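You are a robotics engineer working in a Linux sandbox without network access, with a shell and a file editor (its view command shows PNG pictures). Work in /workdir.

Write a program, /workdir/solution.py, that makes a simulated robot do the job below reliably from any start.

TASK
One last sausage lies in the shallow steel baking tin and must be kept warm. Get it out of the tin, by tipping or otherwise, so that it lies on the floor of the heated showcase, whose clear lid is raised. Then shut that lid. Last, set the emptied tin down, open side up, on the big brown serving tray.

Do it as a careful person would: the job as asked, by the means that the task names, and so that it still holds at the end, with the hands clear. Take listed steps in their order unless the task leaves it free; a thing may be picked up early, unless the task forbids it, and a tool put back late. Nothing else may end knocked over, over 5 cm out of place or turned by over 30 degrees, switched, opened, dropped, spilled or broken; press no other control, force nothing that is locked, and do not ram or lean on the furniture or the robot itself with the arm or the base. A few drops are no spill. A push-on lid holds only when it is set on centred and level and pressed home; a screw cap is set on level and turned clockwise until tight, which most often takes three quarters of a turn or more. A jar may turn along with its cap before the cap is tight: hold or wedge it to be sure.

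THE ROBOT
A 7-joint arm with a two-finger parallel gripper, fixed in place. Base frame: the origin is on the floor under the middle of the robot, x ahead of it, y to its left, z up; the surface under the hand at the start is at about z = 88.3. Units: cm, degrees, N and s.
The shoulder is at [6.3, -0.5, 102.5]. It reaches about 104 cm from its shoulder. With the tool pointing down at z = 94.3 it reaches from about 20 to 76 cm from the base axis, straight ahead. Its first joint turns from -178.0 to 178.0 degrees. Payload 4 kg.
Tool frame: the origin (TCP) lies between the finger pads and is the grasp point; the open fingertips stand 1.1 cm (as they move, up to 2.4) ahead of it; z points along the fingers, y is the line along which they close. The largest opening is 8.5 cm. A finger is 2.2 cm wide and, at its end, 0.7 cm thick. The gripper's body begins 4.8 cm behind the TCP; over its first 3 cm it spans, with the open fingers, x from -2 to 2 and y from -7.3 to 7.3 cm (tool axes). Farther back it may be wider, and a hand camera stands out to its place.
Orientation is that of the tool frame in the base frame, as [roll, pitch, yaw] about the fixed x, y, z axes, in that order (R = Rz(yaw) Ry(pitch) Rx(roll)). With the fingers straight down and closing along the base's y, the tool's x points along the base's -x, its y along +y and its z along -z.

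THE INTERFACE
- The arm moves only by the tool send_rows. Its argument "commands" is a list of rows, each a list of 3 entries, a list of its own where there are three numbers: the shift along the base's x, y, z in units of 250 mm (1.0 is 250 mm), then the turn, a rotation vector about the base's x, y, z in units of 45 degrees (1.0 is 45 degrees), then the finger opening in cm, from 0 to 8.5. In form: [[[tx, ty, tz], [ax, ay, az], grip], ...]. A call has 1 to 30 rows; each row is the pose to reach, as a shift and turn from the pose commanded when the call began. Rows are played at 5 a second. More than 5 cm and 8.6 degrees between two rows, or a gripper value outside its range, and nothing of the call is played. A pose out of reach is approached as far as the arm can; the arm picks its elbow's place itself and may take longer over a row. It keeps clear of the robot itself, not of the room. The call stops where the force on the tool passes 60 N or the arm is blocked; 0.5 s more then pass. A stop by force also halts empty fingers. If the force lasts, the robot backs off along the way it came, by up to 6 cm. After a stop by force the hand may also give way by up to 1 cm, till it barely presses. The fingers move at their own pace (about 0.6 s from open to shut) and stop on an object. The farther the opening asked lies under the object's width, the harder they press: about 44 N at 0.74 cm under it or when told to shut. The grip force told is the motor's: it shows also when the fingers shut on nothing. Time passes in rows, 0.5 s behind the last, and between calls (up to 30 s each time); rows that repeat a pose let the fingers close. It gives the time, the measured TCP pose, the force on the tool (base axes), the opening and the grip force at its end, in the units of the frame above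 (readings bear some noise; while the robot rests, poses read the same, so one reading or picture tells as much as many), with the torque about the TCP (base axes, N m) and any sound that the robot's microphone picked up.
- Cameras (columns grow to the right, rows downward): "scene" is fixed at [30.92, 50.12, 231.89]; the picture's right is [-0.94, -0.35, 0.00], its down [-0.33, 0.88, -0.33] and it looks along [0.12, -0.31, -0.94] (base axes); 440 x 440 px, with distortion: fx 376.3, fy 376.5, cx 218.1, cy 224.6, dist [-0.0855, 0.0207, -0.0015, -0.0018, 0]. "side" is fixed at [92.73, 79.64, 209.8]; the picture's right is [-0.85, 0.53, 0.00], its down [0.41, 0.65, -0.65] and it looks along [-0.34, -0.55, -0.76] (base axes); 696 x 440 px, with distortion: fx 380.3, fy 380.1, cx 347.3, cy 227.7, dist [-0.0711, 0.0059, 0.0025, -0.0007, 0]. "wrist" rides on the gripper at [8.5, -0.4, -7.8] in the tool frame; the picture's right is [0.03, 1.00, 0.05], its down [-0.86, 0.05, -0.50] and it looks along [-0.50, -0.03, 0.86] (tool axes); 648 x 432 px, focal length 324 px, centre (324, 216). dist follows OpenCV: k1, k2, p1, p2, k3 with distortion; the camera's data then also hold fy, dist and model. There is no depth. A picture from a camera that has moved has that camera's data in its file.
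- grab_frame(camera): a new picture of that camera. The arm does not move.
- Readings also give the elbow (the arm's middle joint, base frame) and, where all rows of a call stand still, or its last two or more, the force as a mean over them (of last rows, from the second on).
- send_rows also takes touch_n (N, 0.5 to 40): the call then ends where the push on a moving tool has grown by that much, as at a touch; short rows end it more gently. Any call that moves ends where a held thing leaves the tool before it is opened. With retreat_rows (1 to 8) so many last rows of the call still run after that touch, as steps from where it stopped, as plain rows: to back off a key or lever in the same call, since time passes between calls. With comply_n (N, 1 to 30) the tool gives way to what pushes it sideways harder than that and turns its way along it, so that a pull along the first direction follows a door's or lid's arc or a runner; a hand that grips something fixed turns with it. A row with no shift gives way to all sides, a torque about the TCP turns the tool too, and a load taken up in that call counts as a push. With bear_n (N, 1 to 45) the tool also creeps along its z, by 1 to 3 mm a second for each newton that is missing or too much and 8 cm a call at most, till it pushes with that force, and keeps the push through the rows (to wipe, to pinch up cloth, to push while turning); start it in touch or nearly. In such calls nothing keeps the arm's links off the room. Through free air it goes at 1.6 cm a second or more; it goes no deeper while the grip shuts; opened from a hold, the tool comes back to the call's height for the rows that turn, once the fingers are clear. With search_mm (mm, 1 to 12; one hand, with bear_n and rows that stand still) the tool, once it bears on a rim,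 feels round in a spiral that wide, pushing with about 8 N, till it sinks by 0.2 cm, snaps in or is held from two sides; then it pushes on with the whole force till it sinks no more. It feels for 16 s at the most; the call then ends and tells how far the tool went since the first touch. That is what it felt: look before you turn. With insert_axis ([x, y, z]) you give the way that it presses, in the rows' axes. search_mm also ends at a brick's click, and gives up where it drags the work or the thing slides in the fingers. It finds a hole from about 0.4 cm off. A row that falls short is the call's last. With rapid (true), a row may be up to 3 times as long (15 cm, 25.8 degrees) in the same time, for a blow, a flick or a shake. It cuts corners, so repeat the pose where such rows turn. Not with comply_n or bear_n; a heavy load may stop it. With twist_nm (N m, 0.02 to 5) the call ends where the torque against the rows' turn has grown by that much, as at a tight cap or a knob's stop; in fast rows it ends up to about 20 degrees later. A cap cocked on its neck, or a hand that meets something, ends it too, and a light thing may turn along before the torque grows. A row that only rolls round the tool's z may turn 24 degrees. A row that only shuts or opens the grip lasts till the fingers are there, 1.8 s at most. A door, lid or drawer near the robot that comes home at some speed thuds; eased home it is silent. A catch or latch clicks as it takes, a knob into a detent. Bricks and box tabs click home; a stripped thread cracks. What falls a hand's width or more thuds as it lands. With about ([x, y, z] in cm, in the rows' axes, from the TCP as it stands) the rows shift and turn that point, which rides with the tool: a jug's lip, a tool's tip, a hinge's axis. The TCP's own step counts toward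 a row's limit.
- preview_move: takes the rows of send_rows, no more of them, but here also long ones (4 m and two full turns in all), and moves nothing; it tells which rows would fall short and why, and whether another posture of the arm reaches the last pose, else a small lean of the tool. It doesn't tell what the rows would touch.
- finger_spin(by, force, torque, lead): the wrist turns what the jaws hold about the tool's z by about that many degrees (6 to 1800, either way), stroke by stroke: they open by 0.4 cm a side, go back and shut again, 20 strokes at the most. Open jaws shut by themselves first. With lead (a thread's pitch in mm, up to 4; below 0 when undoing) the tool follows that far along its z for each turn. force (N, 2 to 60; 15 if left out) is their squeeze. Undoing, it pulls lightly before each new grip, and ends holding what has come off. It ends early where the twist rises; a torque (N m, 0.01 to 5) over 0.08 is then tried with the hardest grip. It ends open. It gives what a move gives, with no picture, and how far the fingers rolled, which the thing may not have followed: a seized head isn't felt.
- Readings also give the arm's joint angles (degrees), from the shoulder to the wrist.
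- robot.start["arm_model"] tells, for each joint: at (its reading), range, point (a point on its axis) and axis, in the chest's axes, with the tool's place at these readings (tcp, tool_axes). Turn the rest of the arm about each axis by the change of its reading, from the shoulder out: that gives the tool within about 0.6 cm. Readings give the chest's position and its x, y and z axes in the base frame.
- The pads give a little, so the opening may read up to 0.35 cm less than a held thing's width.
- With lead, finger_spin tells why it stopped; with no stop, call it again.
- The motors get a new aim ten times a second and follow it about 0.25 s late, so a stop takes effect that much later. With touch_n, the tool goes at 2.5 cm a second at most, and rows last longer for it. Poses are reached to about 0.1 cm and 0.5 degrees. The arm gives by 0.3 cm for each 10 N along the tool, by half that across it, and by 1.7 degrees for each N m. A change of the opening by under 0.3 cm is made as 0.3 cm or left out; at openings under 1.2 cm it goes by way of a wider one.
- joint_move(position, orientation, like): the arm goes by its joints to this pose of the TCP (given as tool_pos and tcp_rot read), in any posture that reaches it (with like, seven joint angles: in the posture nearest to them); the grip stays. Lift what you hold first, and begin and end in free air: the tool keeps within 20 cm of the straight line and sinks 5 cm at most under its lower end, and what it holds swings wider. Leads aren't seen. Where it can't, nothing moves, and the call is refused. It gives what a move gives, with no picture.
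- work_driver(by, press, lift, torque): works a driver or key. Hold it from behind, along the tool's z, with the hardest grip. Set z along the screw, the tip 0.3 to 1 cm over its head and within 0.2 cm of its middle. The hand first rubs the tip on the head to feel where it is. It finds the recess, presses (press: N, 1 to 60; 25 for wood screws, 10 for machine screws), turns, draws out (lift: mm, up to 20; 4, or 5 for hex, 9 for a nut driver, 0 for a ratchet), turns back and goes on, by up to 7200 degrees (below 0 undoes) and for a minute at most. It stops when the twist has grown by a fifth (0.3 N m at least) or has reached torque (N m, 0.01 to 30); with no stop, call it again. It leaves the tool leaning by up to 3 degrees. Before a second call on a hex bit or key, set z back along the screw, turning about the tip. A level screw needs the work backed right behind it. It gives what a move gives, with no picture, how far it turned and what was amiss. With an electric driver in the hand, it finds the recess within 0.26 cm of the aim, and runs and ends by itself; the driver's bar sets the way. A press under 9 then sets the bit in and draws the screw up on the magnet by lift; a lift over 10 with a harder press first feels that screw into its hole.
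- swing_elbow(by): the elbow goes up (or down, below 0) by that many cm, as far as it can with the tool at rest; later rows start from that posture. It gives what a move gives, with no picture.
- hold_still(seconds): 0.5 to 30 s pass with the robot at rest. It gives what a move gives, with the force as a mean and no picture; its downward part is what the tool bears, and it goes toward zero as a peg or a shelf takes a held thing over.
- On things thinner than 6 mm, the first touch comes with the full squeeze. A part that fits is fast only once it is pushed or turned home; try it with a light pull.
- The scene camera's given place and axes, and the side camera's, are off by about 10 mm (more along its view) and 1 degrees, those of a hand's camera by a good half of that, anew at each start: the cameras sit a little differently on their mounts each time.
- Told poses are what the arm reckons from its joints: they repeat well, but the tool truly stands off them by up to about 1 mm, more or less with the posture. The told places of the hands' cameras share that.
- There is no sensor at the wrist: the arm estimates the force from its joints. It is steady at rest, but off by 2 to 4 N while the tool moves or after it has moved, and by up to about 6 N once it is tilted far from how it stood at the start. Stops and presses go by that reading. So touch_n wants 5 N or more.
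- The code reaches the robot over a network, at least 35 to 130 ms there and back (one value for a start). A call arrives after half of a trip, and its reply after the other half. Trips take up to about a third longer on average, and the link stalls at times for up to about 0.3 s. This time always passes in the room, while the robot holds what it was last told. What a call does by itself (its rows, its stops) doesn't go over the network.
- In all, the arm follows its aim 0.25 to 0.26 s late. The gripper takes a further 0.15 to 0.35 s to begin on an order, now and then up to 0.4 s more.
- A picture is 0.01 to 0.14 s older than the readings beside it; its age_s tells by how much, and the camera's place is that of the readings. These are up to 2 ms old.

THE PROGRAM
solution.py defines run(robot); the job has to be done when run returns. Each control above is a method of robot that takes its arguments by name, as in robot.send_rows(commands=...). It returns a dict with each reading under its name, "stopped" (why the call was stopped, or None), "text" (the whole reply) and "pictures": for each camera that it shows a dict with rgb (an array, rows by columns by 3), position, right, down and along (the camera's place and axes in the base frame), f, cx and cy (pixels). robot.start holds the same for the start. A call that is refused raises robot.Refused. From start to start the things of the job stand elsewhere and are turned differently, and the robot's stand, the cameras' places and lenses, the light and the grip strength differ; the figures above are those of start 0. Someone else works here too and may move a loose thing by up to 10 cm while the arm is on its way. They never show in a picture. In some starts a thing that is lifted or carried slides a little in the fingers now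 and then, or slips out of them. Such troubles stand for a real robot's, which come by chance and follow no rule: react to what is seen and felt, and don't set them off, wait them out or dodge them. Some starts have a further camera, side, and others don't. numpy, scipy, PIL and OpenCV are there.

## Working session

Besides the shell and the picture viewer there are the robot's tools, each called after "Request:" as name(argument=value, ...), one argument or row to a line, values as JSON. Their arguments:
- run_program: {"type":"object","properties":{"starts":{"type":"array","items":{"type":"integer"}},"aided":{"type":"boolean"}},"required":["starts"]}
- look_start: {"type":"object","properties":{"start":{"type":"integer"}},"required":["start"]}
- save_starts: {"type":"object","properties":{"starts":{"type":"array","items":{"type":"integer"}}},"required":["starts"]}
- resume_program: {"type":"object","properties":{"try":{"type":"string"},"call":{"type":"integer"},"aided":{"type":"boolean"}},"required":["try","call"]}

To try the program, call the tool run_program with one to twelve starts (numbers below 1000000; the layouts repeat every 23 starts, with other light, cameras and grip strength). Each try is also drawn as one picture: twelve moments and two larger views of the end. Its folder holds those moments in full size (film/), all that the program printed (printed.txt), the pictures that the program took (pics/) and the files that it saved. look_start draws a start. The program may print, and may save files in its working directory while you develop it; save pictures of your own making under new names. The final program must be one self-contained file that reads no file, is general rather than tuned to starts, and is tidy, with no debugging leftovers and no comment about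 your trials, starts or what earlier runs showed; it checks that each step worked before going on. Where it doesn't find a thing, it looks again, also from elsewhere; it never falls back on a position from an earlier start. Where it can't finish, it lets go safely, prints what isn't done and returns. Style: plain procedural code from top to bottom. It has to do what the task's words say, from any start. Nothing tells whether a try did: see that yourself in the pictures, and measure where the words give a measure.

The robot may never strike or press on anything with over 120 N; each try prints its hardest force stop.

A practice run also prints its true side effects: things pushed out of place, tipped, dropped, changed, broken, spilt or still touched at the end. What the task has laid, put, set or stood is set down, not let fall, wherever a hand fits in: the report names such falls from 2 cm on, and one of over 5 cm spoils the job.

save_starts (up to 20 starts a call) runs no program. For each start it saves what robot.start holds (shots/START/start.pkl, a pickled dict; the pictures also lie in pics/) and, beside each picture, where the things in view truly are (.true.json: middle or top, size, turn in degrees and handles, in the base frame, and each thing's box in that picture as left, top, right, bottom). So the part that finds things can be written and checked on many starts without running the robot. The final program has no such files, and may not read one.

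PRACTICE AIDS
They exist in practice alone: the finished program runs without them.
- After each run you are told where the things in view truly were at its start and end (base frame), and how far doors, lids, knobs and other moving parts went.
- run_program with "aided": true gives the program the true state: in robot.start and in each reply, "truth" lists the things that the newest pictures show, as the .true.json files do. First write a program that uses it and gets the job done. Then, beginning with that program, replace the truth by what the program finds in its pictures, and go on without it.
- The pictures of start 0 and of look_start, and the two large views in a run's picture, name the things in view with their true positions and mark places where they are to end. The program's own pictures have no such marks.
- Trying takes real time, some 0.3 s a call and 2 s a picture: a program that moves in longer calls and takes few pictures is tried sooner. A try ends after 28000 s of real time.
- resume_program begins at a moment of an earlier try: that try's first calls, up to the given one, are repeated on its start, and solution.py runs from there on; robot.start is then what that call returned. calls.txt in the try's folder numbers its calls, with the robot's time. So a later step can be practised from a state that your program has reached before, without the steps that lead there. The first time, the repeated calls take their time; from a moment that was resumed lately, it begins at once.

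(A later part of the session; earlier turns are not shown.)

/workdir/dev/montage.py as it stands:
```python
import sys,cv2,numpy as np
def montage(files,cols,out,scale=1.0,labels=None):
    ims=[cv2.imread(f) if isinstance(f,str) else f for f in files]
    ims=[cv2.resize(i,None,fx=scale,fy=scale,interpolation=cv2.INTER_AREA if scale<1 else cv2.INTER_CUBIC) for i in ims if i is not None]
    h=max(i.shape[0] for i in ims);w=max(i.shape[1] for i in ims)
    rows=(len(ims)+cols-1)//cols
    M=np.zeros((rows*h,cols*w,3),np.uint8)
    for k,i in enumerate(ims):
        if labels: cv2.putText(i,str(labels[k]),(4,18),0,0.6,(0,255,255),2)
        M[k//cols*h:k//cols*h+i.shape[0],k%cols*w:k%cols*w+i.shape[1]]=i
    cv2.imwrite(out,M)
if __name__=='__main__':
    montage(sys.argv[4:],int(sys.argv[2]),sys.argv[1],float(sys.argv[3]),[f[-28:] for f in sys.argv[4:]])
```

View /workdir/dev/out/m1.png

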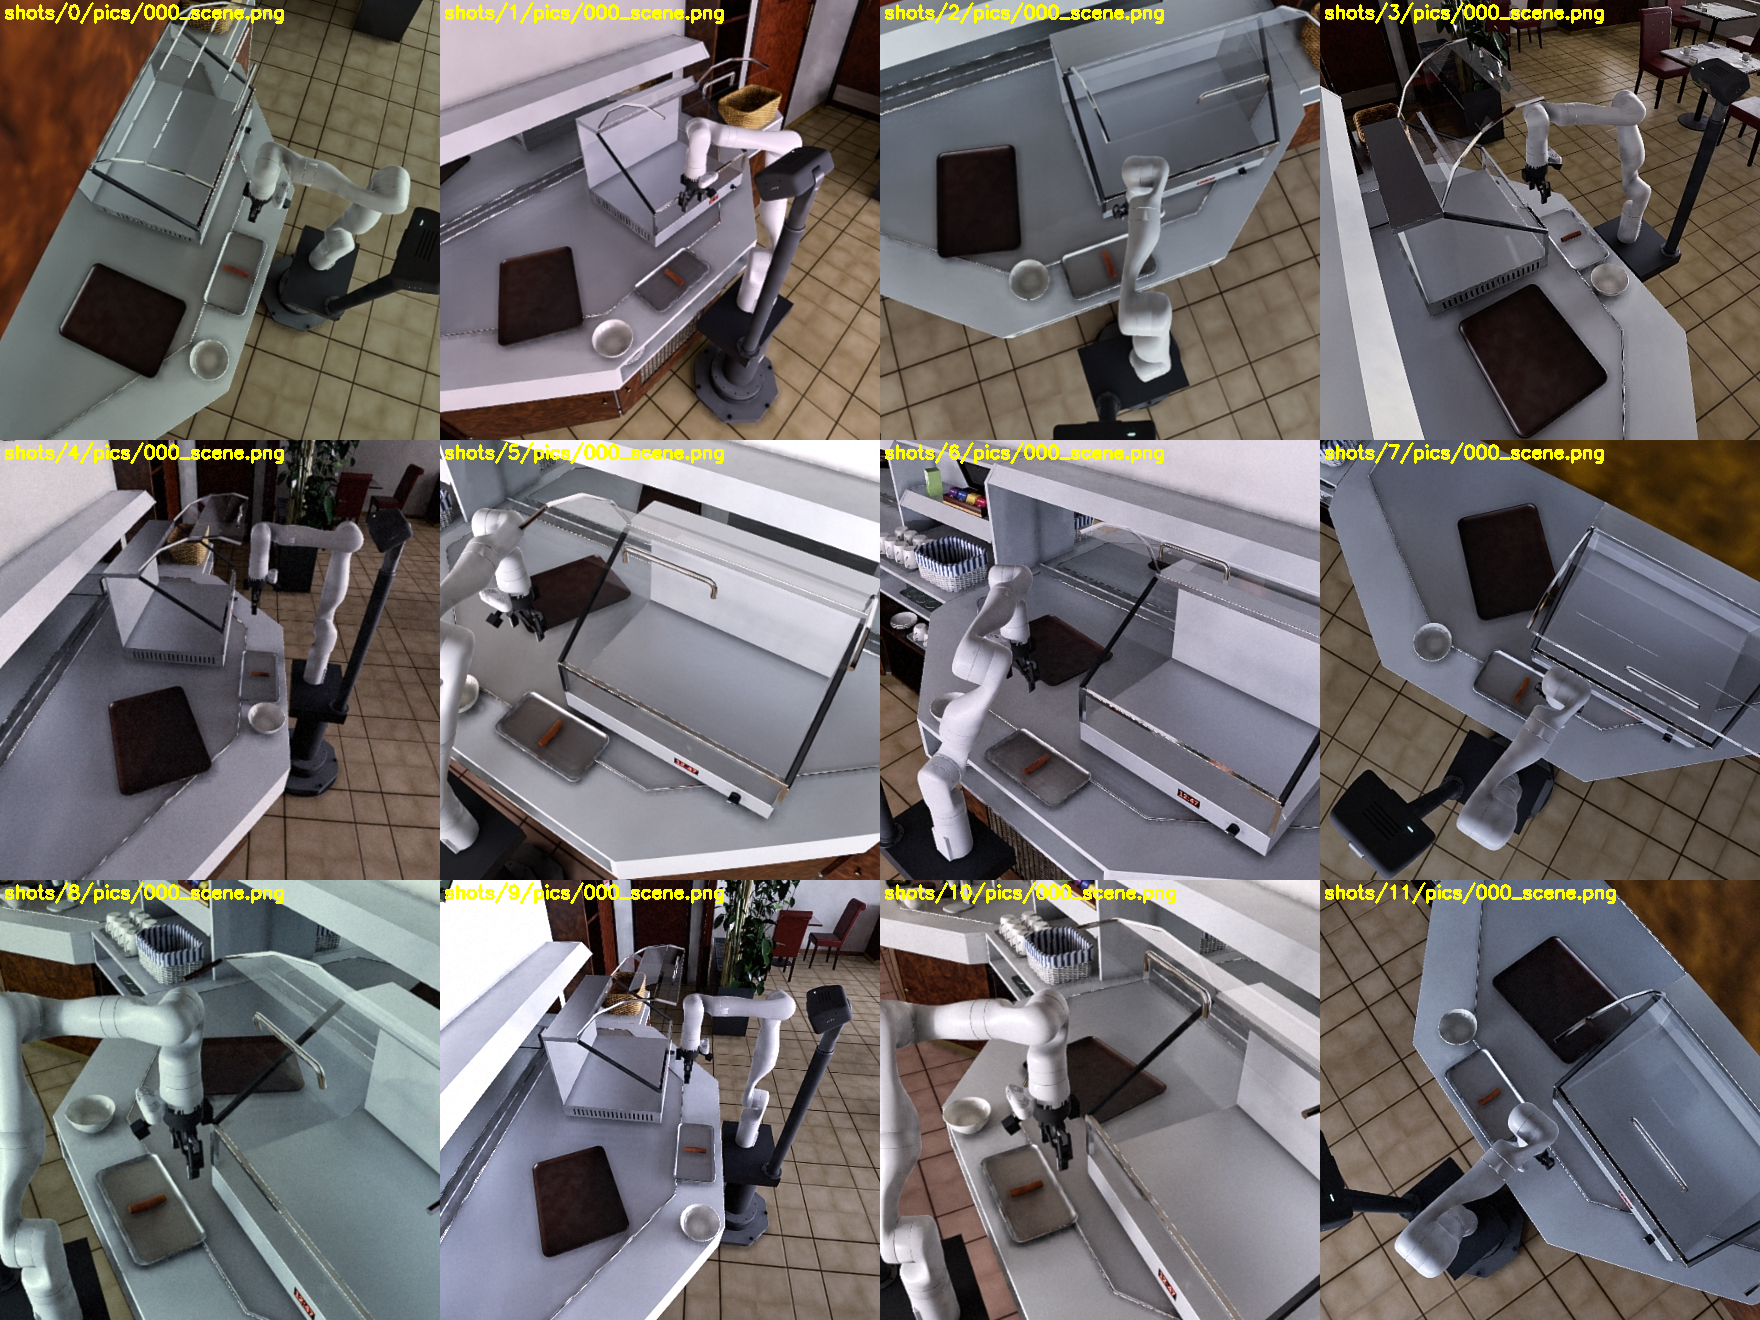

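View /workdir/dev/out/m2.png

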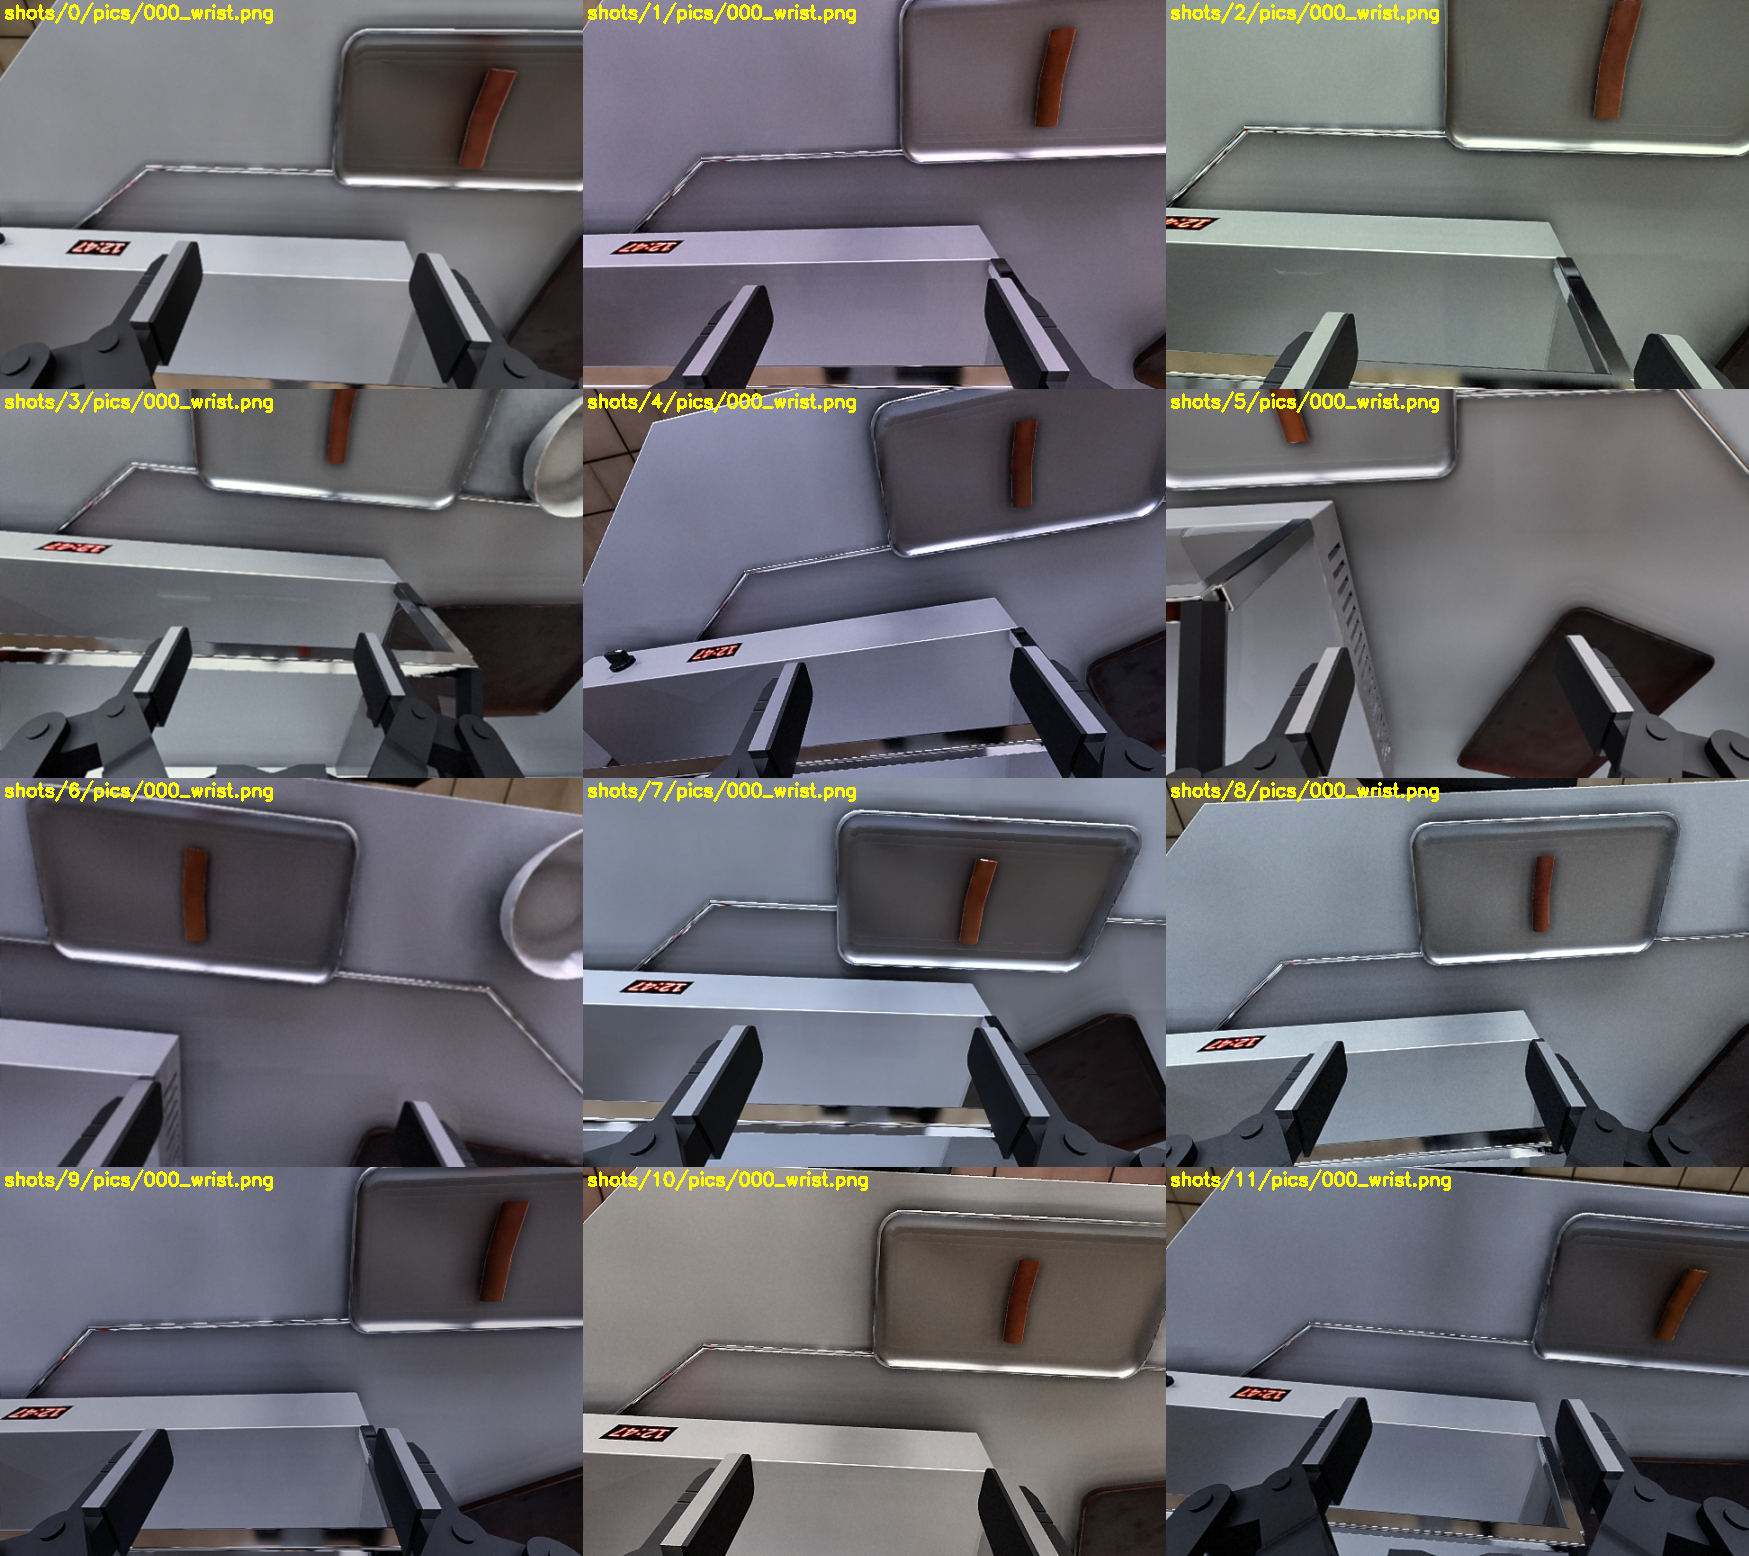

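View /workdir/dev/out/m3.png

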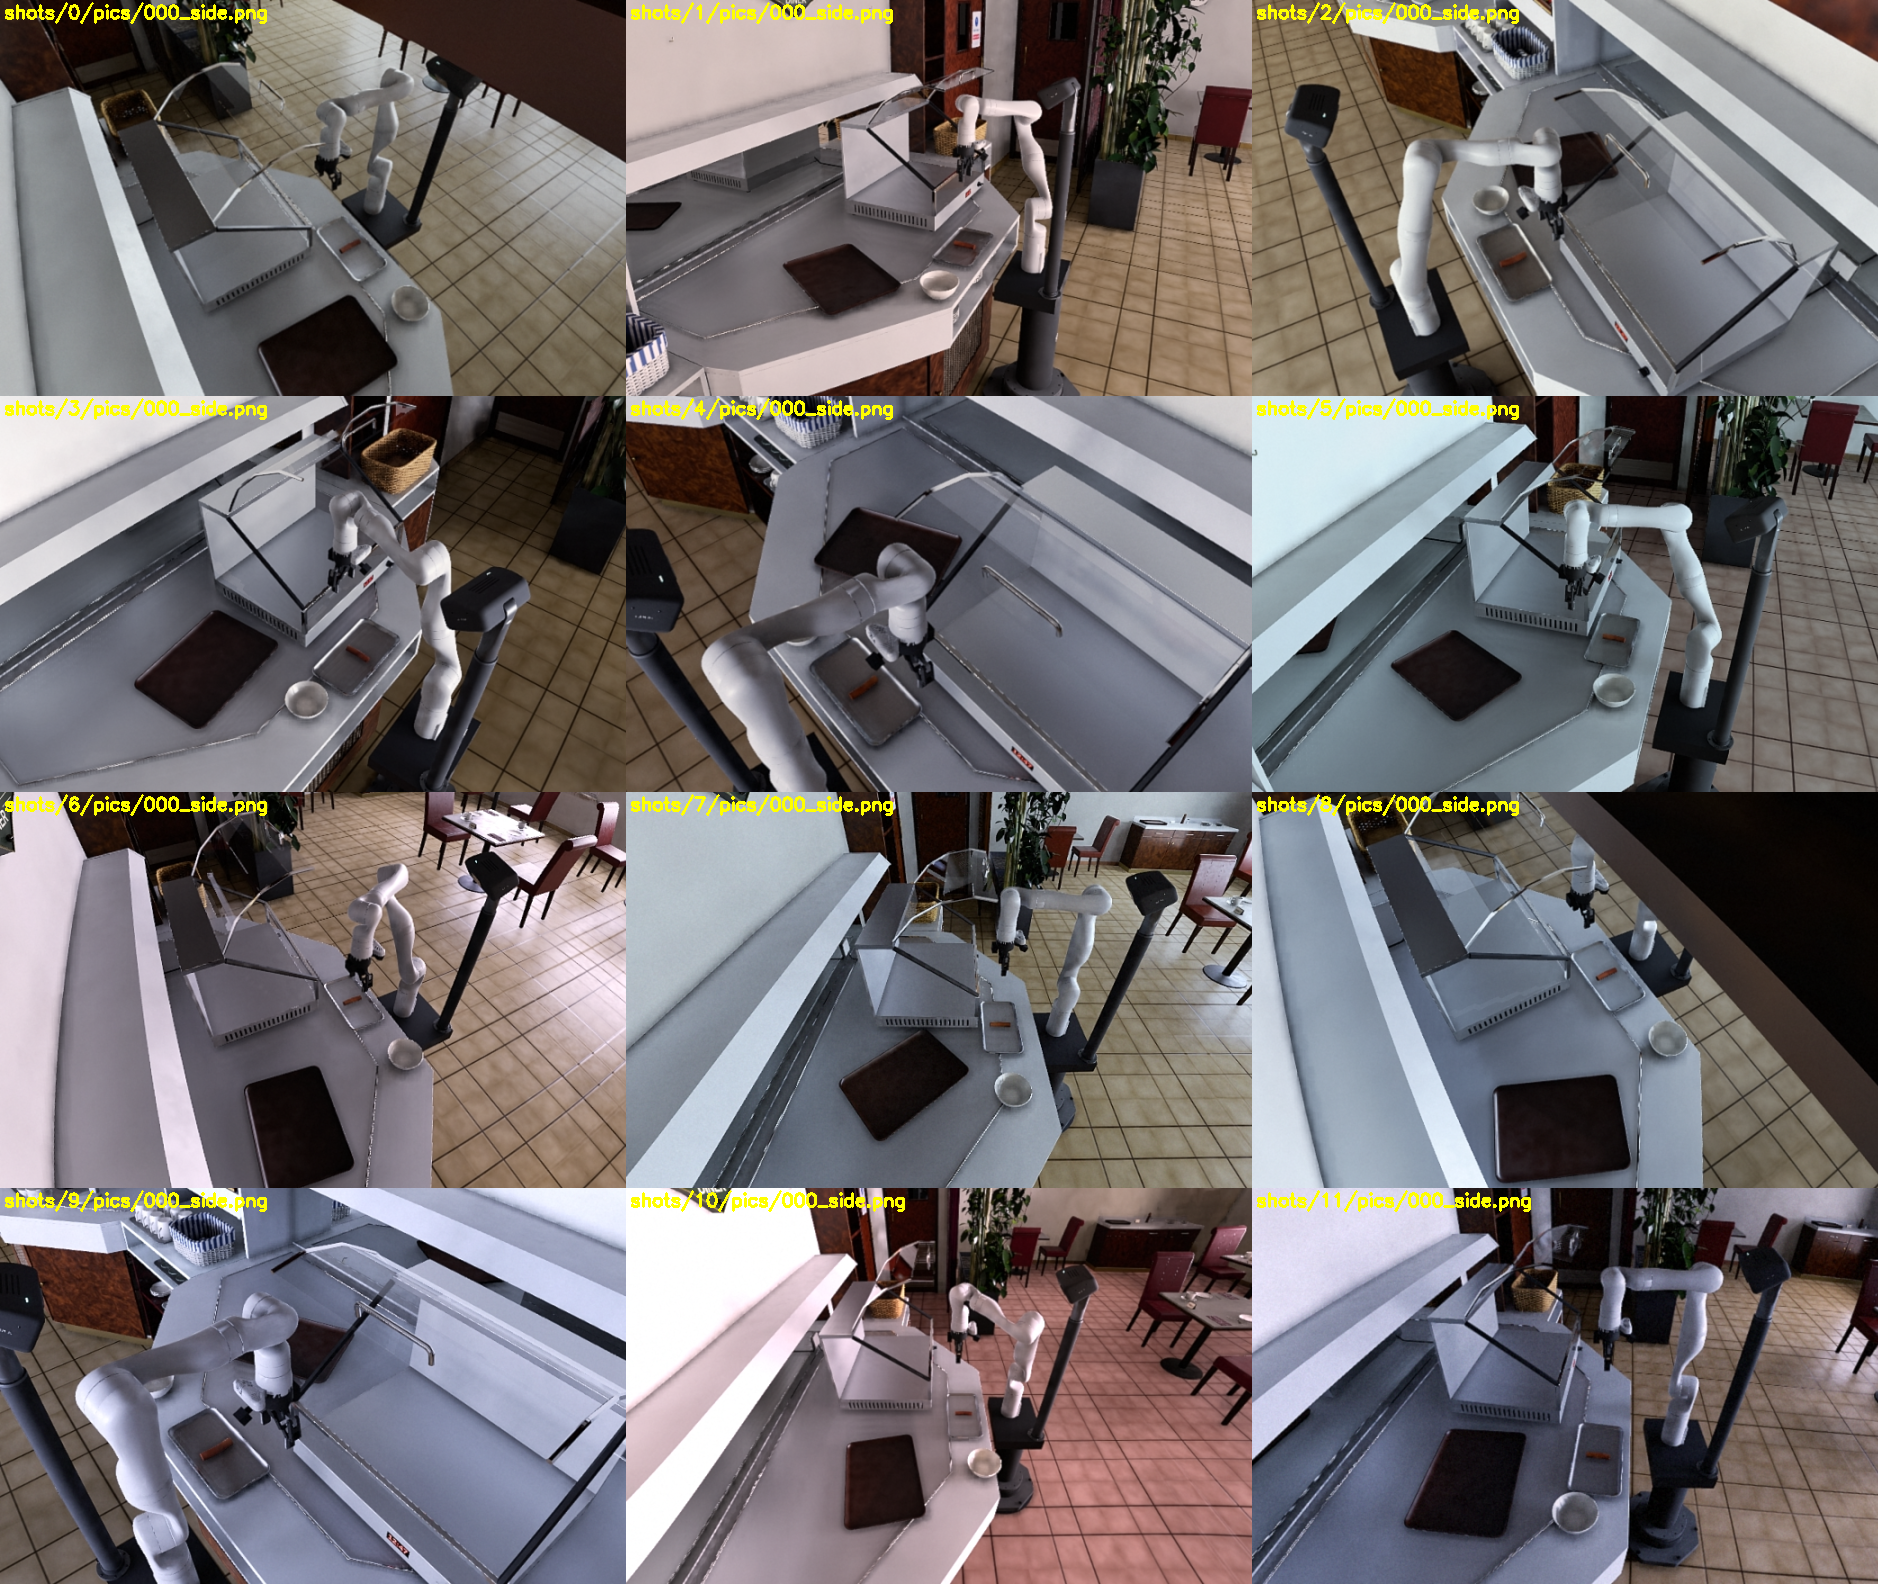

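```bash
cd /workdir; cat > dev/common.py <<'E'
import pickle,json,glob,numpy as np,cv2
def load(i):
    s=pickle.load(open(f'/workdir/shots/{i}/start.pkl','rb'))
    T={}
    for f in glob.glob(f'/workdir/shots/{i}/pics/*.true.json'):
        for o in json.load(open(f))['things']: T[o['name']]=o
    return s,T
def proj(p,X):
    X=np.asarray(X,float); d=X-np.array(p['position'])
    x=d@np.array(p['right']);y=d@np.array(p['down']);z=d@np.array(p['along'])
    x=x/z;y=y/z
    if p.get('dist') is not None:
        k1,k2,p1,p2,k3=p['dist'];r=x*x+y*y;g=1+k1*r+k2*r*r+k3*r**3
        x,y=x*g+2*p1*x*y+p2*(r+2*x*x),y*g+p1*(r+2*y*y)+2*p2*x*y
    return np.stack([p['cx']+p['f']*x,p['cy']+p.get('fy',p['f'])*y],-1)
def case_frame(T):
    l=T['showcase lid'];f=T['heated showcase floor']
    d=np.array(l['pivot'])-np.array(l['handles'][0]);a=np.arctan2(d[1],d[0])
    R=np.array([[np.cos(a),-np.sin(a),0],[np.sin(a),np.cos(a),0],[0,0,1]])
    return np.array(f['top']),R,np.degrees(a)
def loadpic(f):
    p=json.load(open(f.replace('.png','.json')))
    for k in('position','right','down','along'):p[k]=np.array(p[k])
    p['rgb']=cv2.imread(f)[:,:,::-1].copy();return p
E
cd dev; python3 -c "
from common import *
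np.set_printoptions(precision=1,suppress=True,linewidth=200)
for i in range(32):
    s,T=load(i);o,R,a=case_frame(T);l=T['showcase lid']
    L=lambda X:(np.array(X)-o)@R
    b=T.get('cereal bowl');d=T.get('showcase heat dial')
    print(i,'S' if 'side' in s['pictures'] else '-',np.array(s['tool_pos'][:2]),'case',o,'%.1f'%a,l['now'],'piv',L(l['pivot']),'r%.1f'%np.linalg.norm(np.array(l['pivot'])-l['handles'][0]),'tin',T['baking tray']['centre'][:2],L(T['baking tray']['centre']),T['baking tray']['yaw'],T['baking tray']['size'][0],'tray',T['serving tray']['centre'][:2],T['serving tray']['yaw'],'bowl',b and L(b['centre'])[:2])
"
```

```text
0 S [37.3  2.4] case [ 74.9 -14.5  97. ] 0.9 51.6 piv [11.2  0.  36.5] r39.4 tin [37.2, 20.8] [-37.1  35.9  -7.9] -89.0 30.7 tray [69.7, 52.1] 178.0 bowl None
1 S [37.1  3.1] case [ 66.6 -16.8  97.3] -1.0 60.5 piv [11.2 -0.  36.5] r39.3 tin [30.2, 20.8] [-37.1  36.9  -7.9] -91.0 30.7 tray [63.2, 61.6] 151.0 bowl None
2 S [ 48.8 -10.3] case [ 77.9 -32.5  95.8] 1.4 65.6 piv [11.2  0.  36.5] r39.3 tin [40.1, 1.4] [-36.9  34.8  -7.9] -89.0 31.1 tray [77.4, 39.2] 169.0 bowl None
3 S [49.2 -8.2] case [ 74.1 -24.4  96.8] -1.2 71.9 piv [11.1  0.  36.5] r39.3 tin [37.5, -1.7] [-37.1  21.9  -7.8] -91.0 32.7 tray [76.0, 33.3] -86.0 bowl [-36.2  49.2]
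4 S [37.2  2.6] case [ 71.6 -13.   95.9] 4.8 52.7 piv [11.2  0.1 36.5] r39.3 tin [31.9, 17.6] [-37.   33.8  -7.8] -85.0 31.6 tray [65.5, 56.4] 121.0 bowl None
5 S [49.3  6.6] case [ 69.7 -35.1  96.5] 1.7 61.3 piv [11.2 -0.  36.5] r39.3 tin [38.1, -7.0] [-30.7  29.   -7.8] -88.0 30.3 tray [85.6, 28.5] -25.0 bowl [-37.  59.]
6 S [37.  4.] case [ 69.6 -38.6  97.5] -0.4 68.7 piv [11.2 -0.  36.5] r39.2 tin [32.9, -5.4] [-36.9  33.   -7.9] -90.0 30.3 tray [77.9, 34.8] 82.0 bowl [-40.2  68. ]
7 S [37.3 -2.4] case [ 68.3 -20.   96.7] -1.7 58.0 piv [11.2  0.  36.5] r39.3 tin [37.5, 9.9] [-31.7  29.   -7.8] -92.0 32.2 tray [77.7, 37.0] 41.0 bowl None
8 S [37.3  0.7] case [ 71.1 -16.1  96.7] 5.4 52.3 piv [11.3  0.  36.5] r39.3 tin [31.3, 13.1] [-36.9  32.8  -7.9] -85.0 31.7 tray [72.0, 58.7] 162.0 bowl None
9 S [37.4 -0.2] case [ 69.1 -22.2  97.4] 1.0 56.0 piv [11.2  0.  36.5] r39.3 tin [31.3, 22.1] [-37.   44.9  -7.9] -89.0 31.1 tray [74.7, 49.2] -62.0 bowl None
10 S [37.3  1.3] case [ 71.4 -16.2  96.1] 0.7 66.8 piv [11.2 -0.  36.5] r39.3 tin [34.0, 16.2] [-37.   32.9  -7.9] -89.0 30.6 tray [68.5, 53.0] 103.0 bowl None
11 S [37.3 -0.1] case [ 72.3 -22.7  96.8] -5.5 61.3 piv [11.2 -0.  36.5] r39.3 tin [39.7, 25.4] [-37.1  44.8  -7.8] -95.0 32.9 tray [82.4, 37.5] 89.0 bowl None
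12 S [ 48.8 -10.5] case [ 75.9 -30.2  96.2] -6.6 58.0 piv [11.3  0.  36.5] r39.4 tin [42.0, -1.7] [-37.   24.4  -7.8] -97.0 31.9 tray [84.2, 23.5] -100.0 bowl None
13 S [37.3 -2.9] case [ 71.  -25.4  97. ] 1.0 58.0 piv [11.2  0.  36.5] r39.3 tin [33.2, 21.1] [-37.   47.1  -7.8] -89.0 33.5 tray [76.0, 34.5] 59.0 bowl None
14 S [49.2 -7.8] case [85.6 21.3 96.2] 39.9 68.9 piv [11.1  0.1 36.5] r39.3 tin [42.0, 15.8] [-37.   23.8  -7.9] -50.0 30.0 tray [51.3, 76.6] -11.0 bowl None
15 S [37.3 -2.9] case [ 75.9 -21.1  97. ] 1.5 61.1 piv [11.2 -0.  36.5] r39.3 tin [42.0, 7.0] [-33.1  29.   -7.9] -88.0 30.1 tray [80.8, 43.8] -174.0 bowl None
16 S [49.  -9.3] case [ 25.4 -80.9  97.5] -38.4 60.6 piv [11.2  0.1 36.5] r39.3 tin [17.4, -31.5] [-36.9  33.8  -7.8] -129.0 32.5 tray [71.1, -43.4] -57.0 bowl [-34.1  62.1]
17 S [49.1  8. ] case [ 77.9 -39.2  97.3] 4.4 56.0 piv [11.1  0.  36.5] r39.3 tin [37.6, 2.8] [-37.   45.   -7.8] -86.0 31.5 tray [65.4, 38.7] 14.0 bowl [-38.4  80.5]
18 S [37.4  0. ] case [83.9 30.3 97.6] 45.4 61.2 piv [11.2 -0.1 36.6] r39.3 tin [29.4, 32.0] [-37.1  40.   -7.8] -45.0 32.6 tray [37.8, 85.1] -180.0 bowl None
19 S [49.1  8. ] case [ 69.9 -10.8  96.7] -0.9 63.1 piv [11.2  0.1 36.5] r39.4 tin [33.4, 23.5] [-37.   33.7  -7.8] -91.0 32.4 tray [77.4, 64.9] 93.0 bowl None
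20 S [37.3  1.5] case [ 30.9 -71.6  96.8] -48.5 70.4 piv [11.2 -0.  36.5] r39.3 tin [30.8, -22.2] [-37.1  32.6  -7.9] -139.0 29.6 tray [88.7, -29.5] -93.0 bowl [-37.9  68.6]
21 S [49.2 -8.5] case [ 72.3 -31.5  96.3] -4.7 71.5 piv [11.1  0.  36.5] r39.3 tin [38.2, 5.4] [-37.   34.   -7.9] -95.0 29.6 tray [77.4, 41.3] -71.0 bowl None
22 S [37.1 -4.5] case [ 73.2 -24.3  97.6] 0.5 53.3 piv [11.2  0.  36.5] r39.2 tin [42.5, 4.4] [-30.5  29.   -7.7] -90.0 34.5 tray [71.5, 41.8] 96.0 bowl None
23 S [37.2  2.4] case [ 74.9 -14.5  97. ] 0.9 51.6 piv [11.2  0.  36.5] r39.4 tin [37.2, 20.8] [-37.1  35.9  -7.9] -89.0 30.7 tray [69.7, 52.1] 178.0 bowl None
24 S [37.2  3.1] case [ 66.6 -16.8  97.3] -1.0 60.5 piv [11.2 -0.  36.5] r39.3 tin [30.2, 20.8] [-37.1  36.9  -7.9] -91.0 30.7 tray [63.2, 61.6] 151.0 bowl None
25 S [ 48.8 -10.2] case [ 77.9 -32.5  95.8] 1.4 65.6 piv [11.2  0.  36.5] r39.3 tin [40.1, 1.4] [-36.9  34.8  -7.9] -89.0 31.1 tray [77.4, 39.2] 169.0 bowl None
26 S [49.2 -8.2] case [ 74.1 -24.4  96.8] -1.2 71.9 piv [11.1  0.  36.5] r39.3 tin [37.5, -1.7] [-37.1  21.9  -7.8] -91.0 32.7 tray [76.0, 33.3] -86.0 bowl [-36.2  49.2]
27 S [37.2  2.5] case [ 71.6 -13.   95.9] 4.8 52.7 piv [11.2  0.1 36.5] r39.3 tin [31.9, 17.6] [-37.   33.8  -7.8] -85.0 31.6 tray [65.5, 56.4] 121.0 bowl None
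28 S [49.3  6.6] case [ 69.7 -35.1  96.5] 1.7 61.3 piv [11.2 -0.  36.5] r39.3 tin [38.1, -7.0] [-30.7  29.   -7.8] -88.0 30.3 tray [85.6, 28.5] -25.0 bowl [-37.  59.]
29 S [37.1  3.9] case [ 69.6 -38.6  97.5] -0.4 68.7 piv [11.2 -0.  36.5] r39.2 tin [32.9, -5.4] [-36.9  33.   -7.9] -90.0 30.3 tray [77.9, 34.8] 82.0 bowl [-40.2  68. ]
30 S [37.3 -2.4] case [ 68.3 -20.   96.7] -1.7 58.0 piv [11.2  0.  36.5] r39.3 tin [37.5, 9.9] [-31.7  29.   -7.8] -92.0 32.2 tray [77.7, 37.0] 41.0 bowl None
31 S [37.4  0.7] case [ 71.1 -16.1  96.7] 5.4 52.3 piv [11.3  0.  36.5] r39.3 tin [31.3, 13.1] [-36.9  32.8  -7.9] -85.0 31.7 tray [72.0, 58.7] 162.0 bowl None
```

```bash
cd /workdir; python3 dev/montage.py dev/out/m1.png 4 0.8 $(for i in $(seq 12 23); do echo shots/$i/pics/000_scene.png; done)
python3 dev/montage.py dev/out/m2.png 4 0.5 $(for i in $(seq 12 23); do echo shots/$i/pics/000_wrist.png; done)
cd dev; python3 -c "
from common import *
from scipy.spatial.transform import Rotation as Ro
np.set_printoptions(precision=2,suppress=True,linewidth=200)
for i in list(range(0,23,2))+[23,24,25]:
    s,T=load(i);p=s['pictures']['wrist'];R=Ro.from_euler('xyz',s['tcp_rot'],degrees=True).as_matrix()
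    print(i,s['joint angles'],s['chest position'],(p['position']-s['tool_pos'])@R,p['along']@R,p['f'],p['rgb'].shape[:2],s['pictures']['scene']['position'])
"
```

```text
0 [30.5, -1.0, 25.9, 92.2, 0.6, 88.5, 175.3] [-0.02, 0.01, 102.49] [ 8.48 -0.28 -7.86] [-0.5  -0.03  0.86] 323.6 (432, 648) [ 30.92  50.12 231.89]
2 [3.5, 17.9, 25.7, 71.0, -7.6, 92.8, -159.3] [-0.01, -0.02, 102.48] [ 7.61 -0.38 -7.45] [-0.38 -0.02  0.93] 331.3 (432, 648) [ 17.44   8.92 232.15]
4 [13.0, -0.3, 8.3, 91.5, 0.3, 88.8, 175.2] [-0.0, 0.01, 102.5] [ 8.02 -0.02 -8.05] [-0.45 -0.05  0.89] 291.3 (432, 648) [ 28.44 119.04 185.34]
6 [109.6, -24.4, 71.8, 93.1, 23.3, 94.7, 142.6] [-0.01, -0.01, 102.46] [ 8.6  -0.13 -7.85] [-0.36  0.05  0.93] 324.5 (432, 648) [-42.15 -95.38 205.58]
8 [-111.8, -29.2, -70.0, 89.9, -27.8, 99.7, -140.6] [-0.01, 0.01, 102.48] [ 8.06 -0.05 -7.91] [-0.37  0.06  0.93] 279.0 (432, 648) [ 13.93 -74.19 186.62]
10 [-111.3, -30.1, -69.3, 90.0, -28.5, 100.1, -140.6] [-0.0, -0.0, 102.48] [ 7.71 -0.17 -7.76] [-0.36 -0.    0.93] 333.0 (432, 648) [ 12.94 -77.32 189.01]
12 [3.4, 17.9, 25.9, 71.0, -7.7, 92.8, -159.0] [0.02, 0.01, 102.48] [ 7.53  0.05 -7.41] [-0.39  0.03  0.92] 299.3 (432, 648) [102.46  77.39 188.46]
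14 [0.7, 17.4, 16.3, 70.9, -4.7, 92.6, -165.3] [0.0, -0.02, 102.48] [ 8.12  0.18 -7.99] [-0.41 -0.03  0.91] 291.5 (432, 648) [-12.24  73.86 207.6 ]
16 [18.2, 24.6, 44.5, 93.4, -18.2, 69.4, -149.9] [0.0, -0.0, 102.49] [ 8.42 -0.05 -7.88] [-0.51 -0.01  0.86] 271.4 (432, 648) [ 80.73  62.85 195.22]
18 [-113.7, -30.2, -69.2, 89.9, -28.7, 100.3, -138.1] [0.01, -0.01, 102.48] [ 7.82  0.21 -7.78] [-0.47  0.06  0.88] 309.9 (432, 648) [ 27.23   2.27 232.66]
20 [111.4, -31.6, 67.6, 92.9, 29.3, 99.1, 137.9] [0.01, -0.0, 102.49] [ 8.08 -0.43 -7.39] [-0.36  0.04  0.93] 295.8 (432, 648) [ 19.09  -4.89 233.58]
22 [-119.0, -25.4, -73.5, 89.8, -24.5, 97.1, -136.1] [0.0, -0.01, 102.48] [ 7.68 -0.1  -7.96] [-0.42  0.    0.91] 330.7 (432, 648) [ 50.6  106.43 187.04]
23 [30.5, -1.0, 26.0, 92.1, 0.5, 88.8, 175.3] [-0.0, -0.0, 102.48] [ 8.54  0.32 -7.72] [-0.38 -0.03  0.92] 297.3 (432, 648) [ 17.61 -14.08 231.49]
24 [-56.8, 35.6, -110.8, 90.0, 33.8, 101.9, 129.6] [-0.02, 0.01, 102.46] [ 7.62 -0.2  -7.54] [-0.48 -0.04  0.88] 301.4 (432, 648) [-39.61 105.23 141.36]
25 [3.6, 18.0, 25.7, 71.0, -7.7, 92.8, -159.3] [0.01, -0.01, 102.5] [ 7.78 -0.18 -8.11] [-0.37  0.02  0.93] 313.9 (432, 648) [-12.04 -74.73 180.55]
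```

View /workdir/dev/out/m1.png

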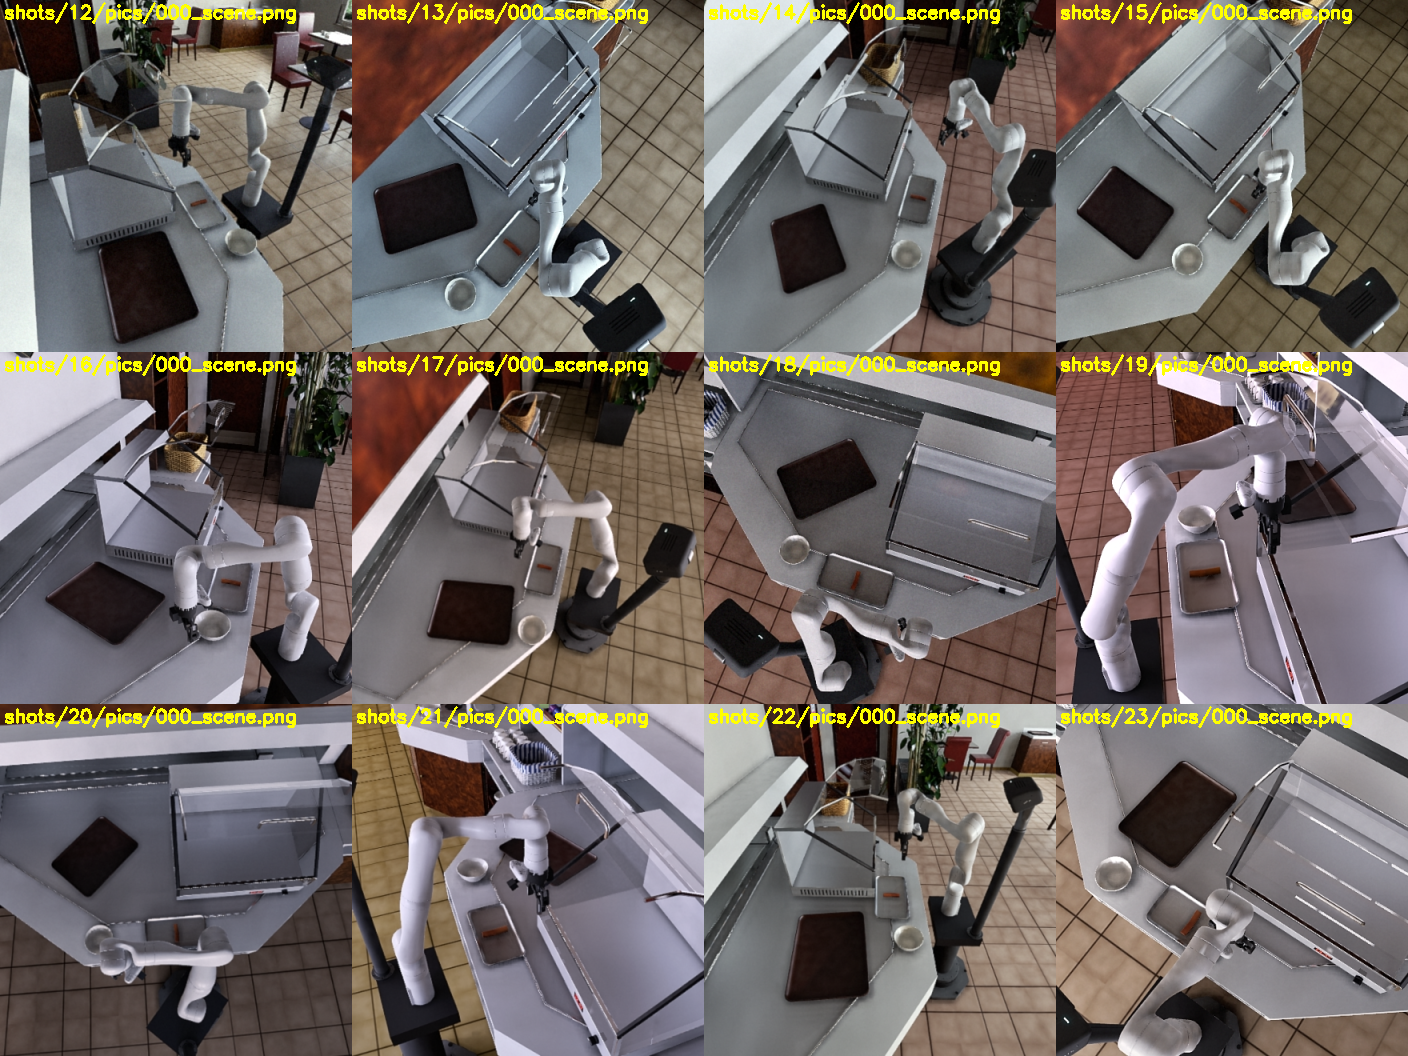

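View /workdir/dev/out/m2.png

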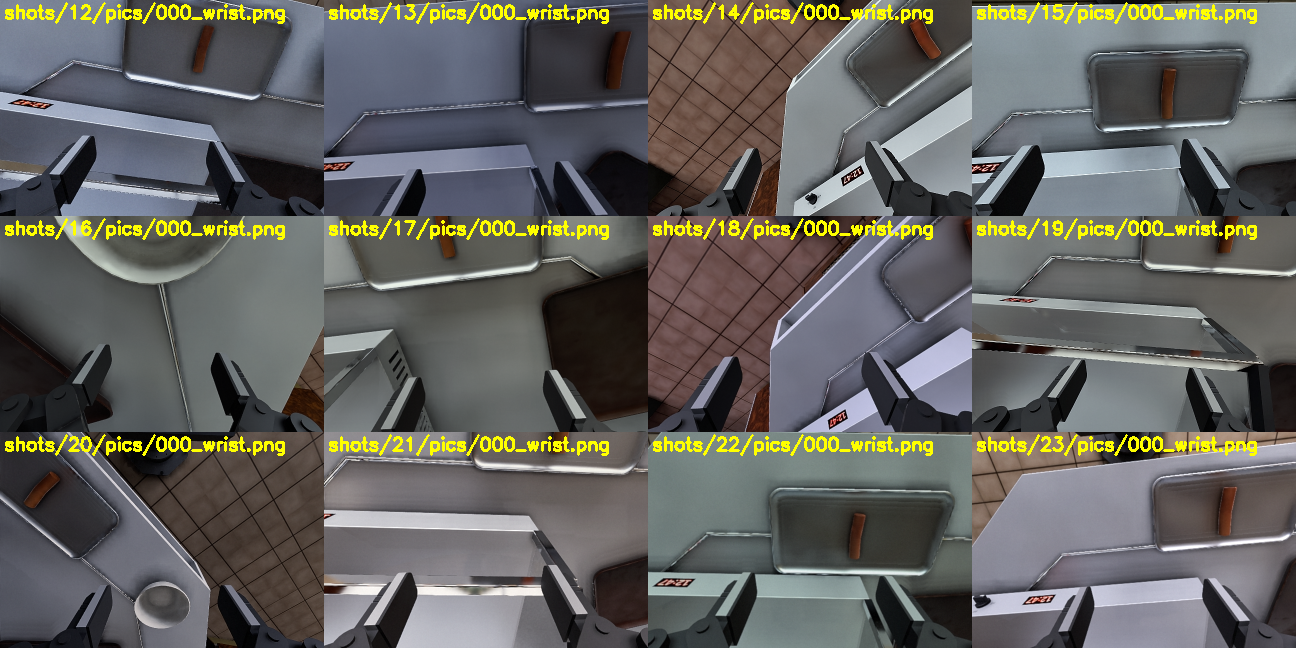

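```bash
cd /workdir/dev; cat > ortho.py <<'E'
from common import *
from montage import montage
def plane_view(p,o,R,axis,val,ur,vr,res):
    u=np.arange(ur[0],ur[1],res);v=np.arange(vr[1],vr[0],-res);U,V=np.meshgrid(u,v);C=np.full_like(U,val)
    P={'y':np.stack([U,C,V],-1),'x':np.stack([C,U,V],-1),'z':np.stack([U,V,C],-1)}[axis]
    uv=proj(p,P@R.T+o).astype(np.float32)
    im=cv2.remap(np.ascontiguousarray(p['rgb'][:,:,::-1]),uv[...,0],uv[...,1],cv2.INTER_CUBIC)
    ov=im.copy();st=5 if res>0.04 else 1
    for a in range(int(np.ceil(ur[0]/st))*st,int(ur[1]),st):
        x=int((a-ur[0])/res);cv2.line(ov,(x,0),(x,9999),(0,255,0),1)
        if a%(2*st)==0:cv2.putText(im,str(a),(x,im.shape[0]-4),0,0.4,(0,255,255),1)
    for a in range(int(np.ceil(vr[0]/st))*st,int(vr[1]),st):
        y=int((vr[1]-a)/res);cv2.line(ov,(0,y),(9999,y),(0,255,0),1)
        if a%(2*st)==0:cv2.putText(im,str(a),(0,y),0,0.4,(0,255,255),1)
    return cv2.addWeighted(im,0.8,ov,0.2,0)
if __name__=='__main__':
    ims=[]
    for i,c in[(4,'scene'),(9,'scene'),(7,'side'),(11,'side')]:
        s,T=load(i);o,R,a=case_frame(T)
        ims.append(plane_view(s['pictures'][c],o,R,'y',31,(-35,30),(-12,68),0.17))
    montage(ims,4,'out/m1.png')
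E
python3 ortho.py
```

```text
(no output)
```

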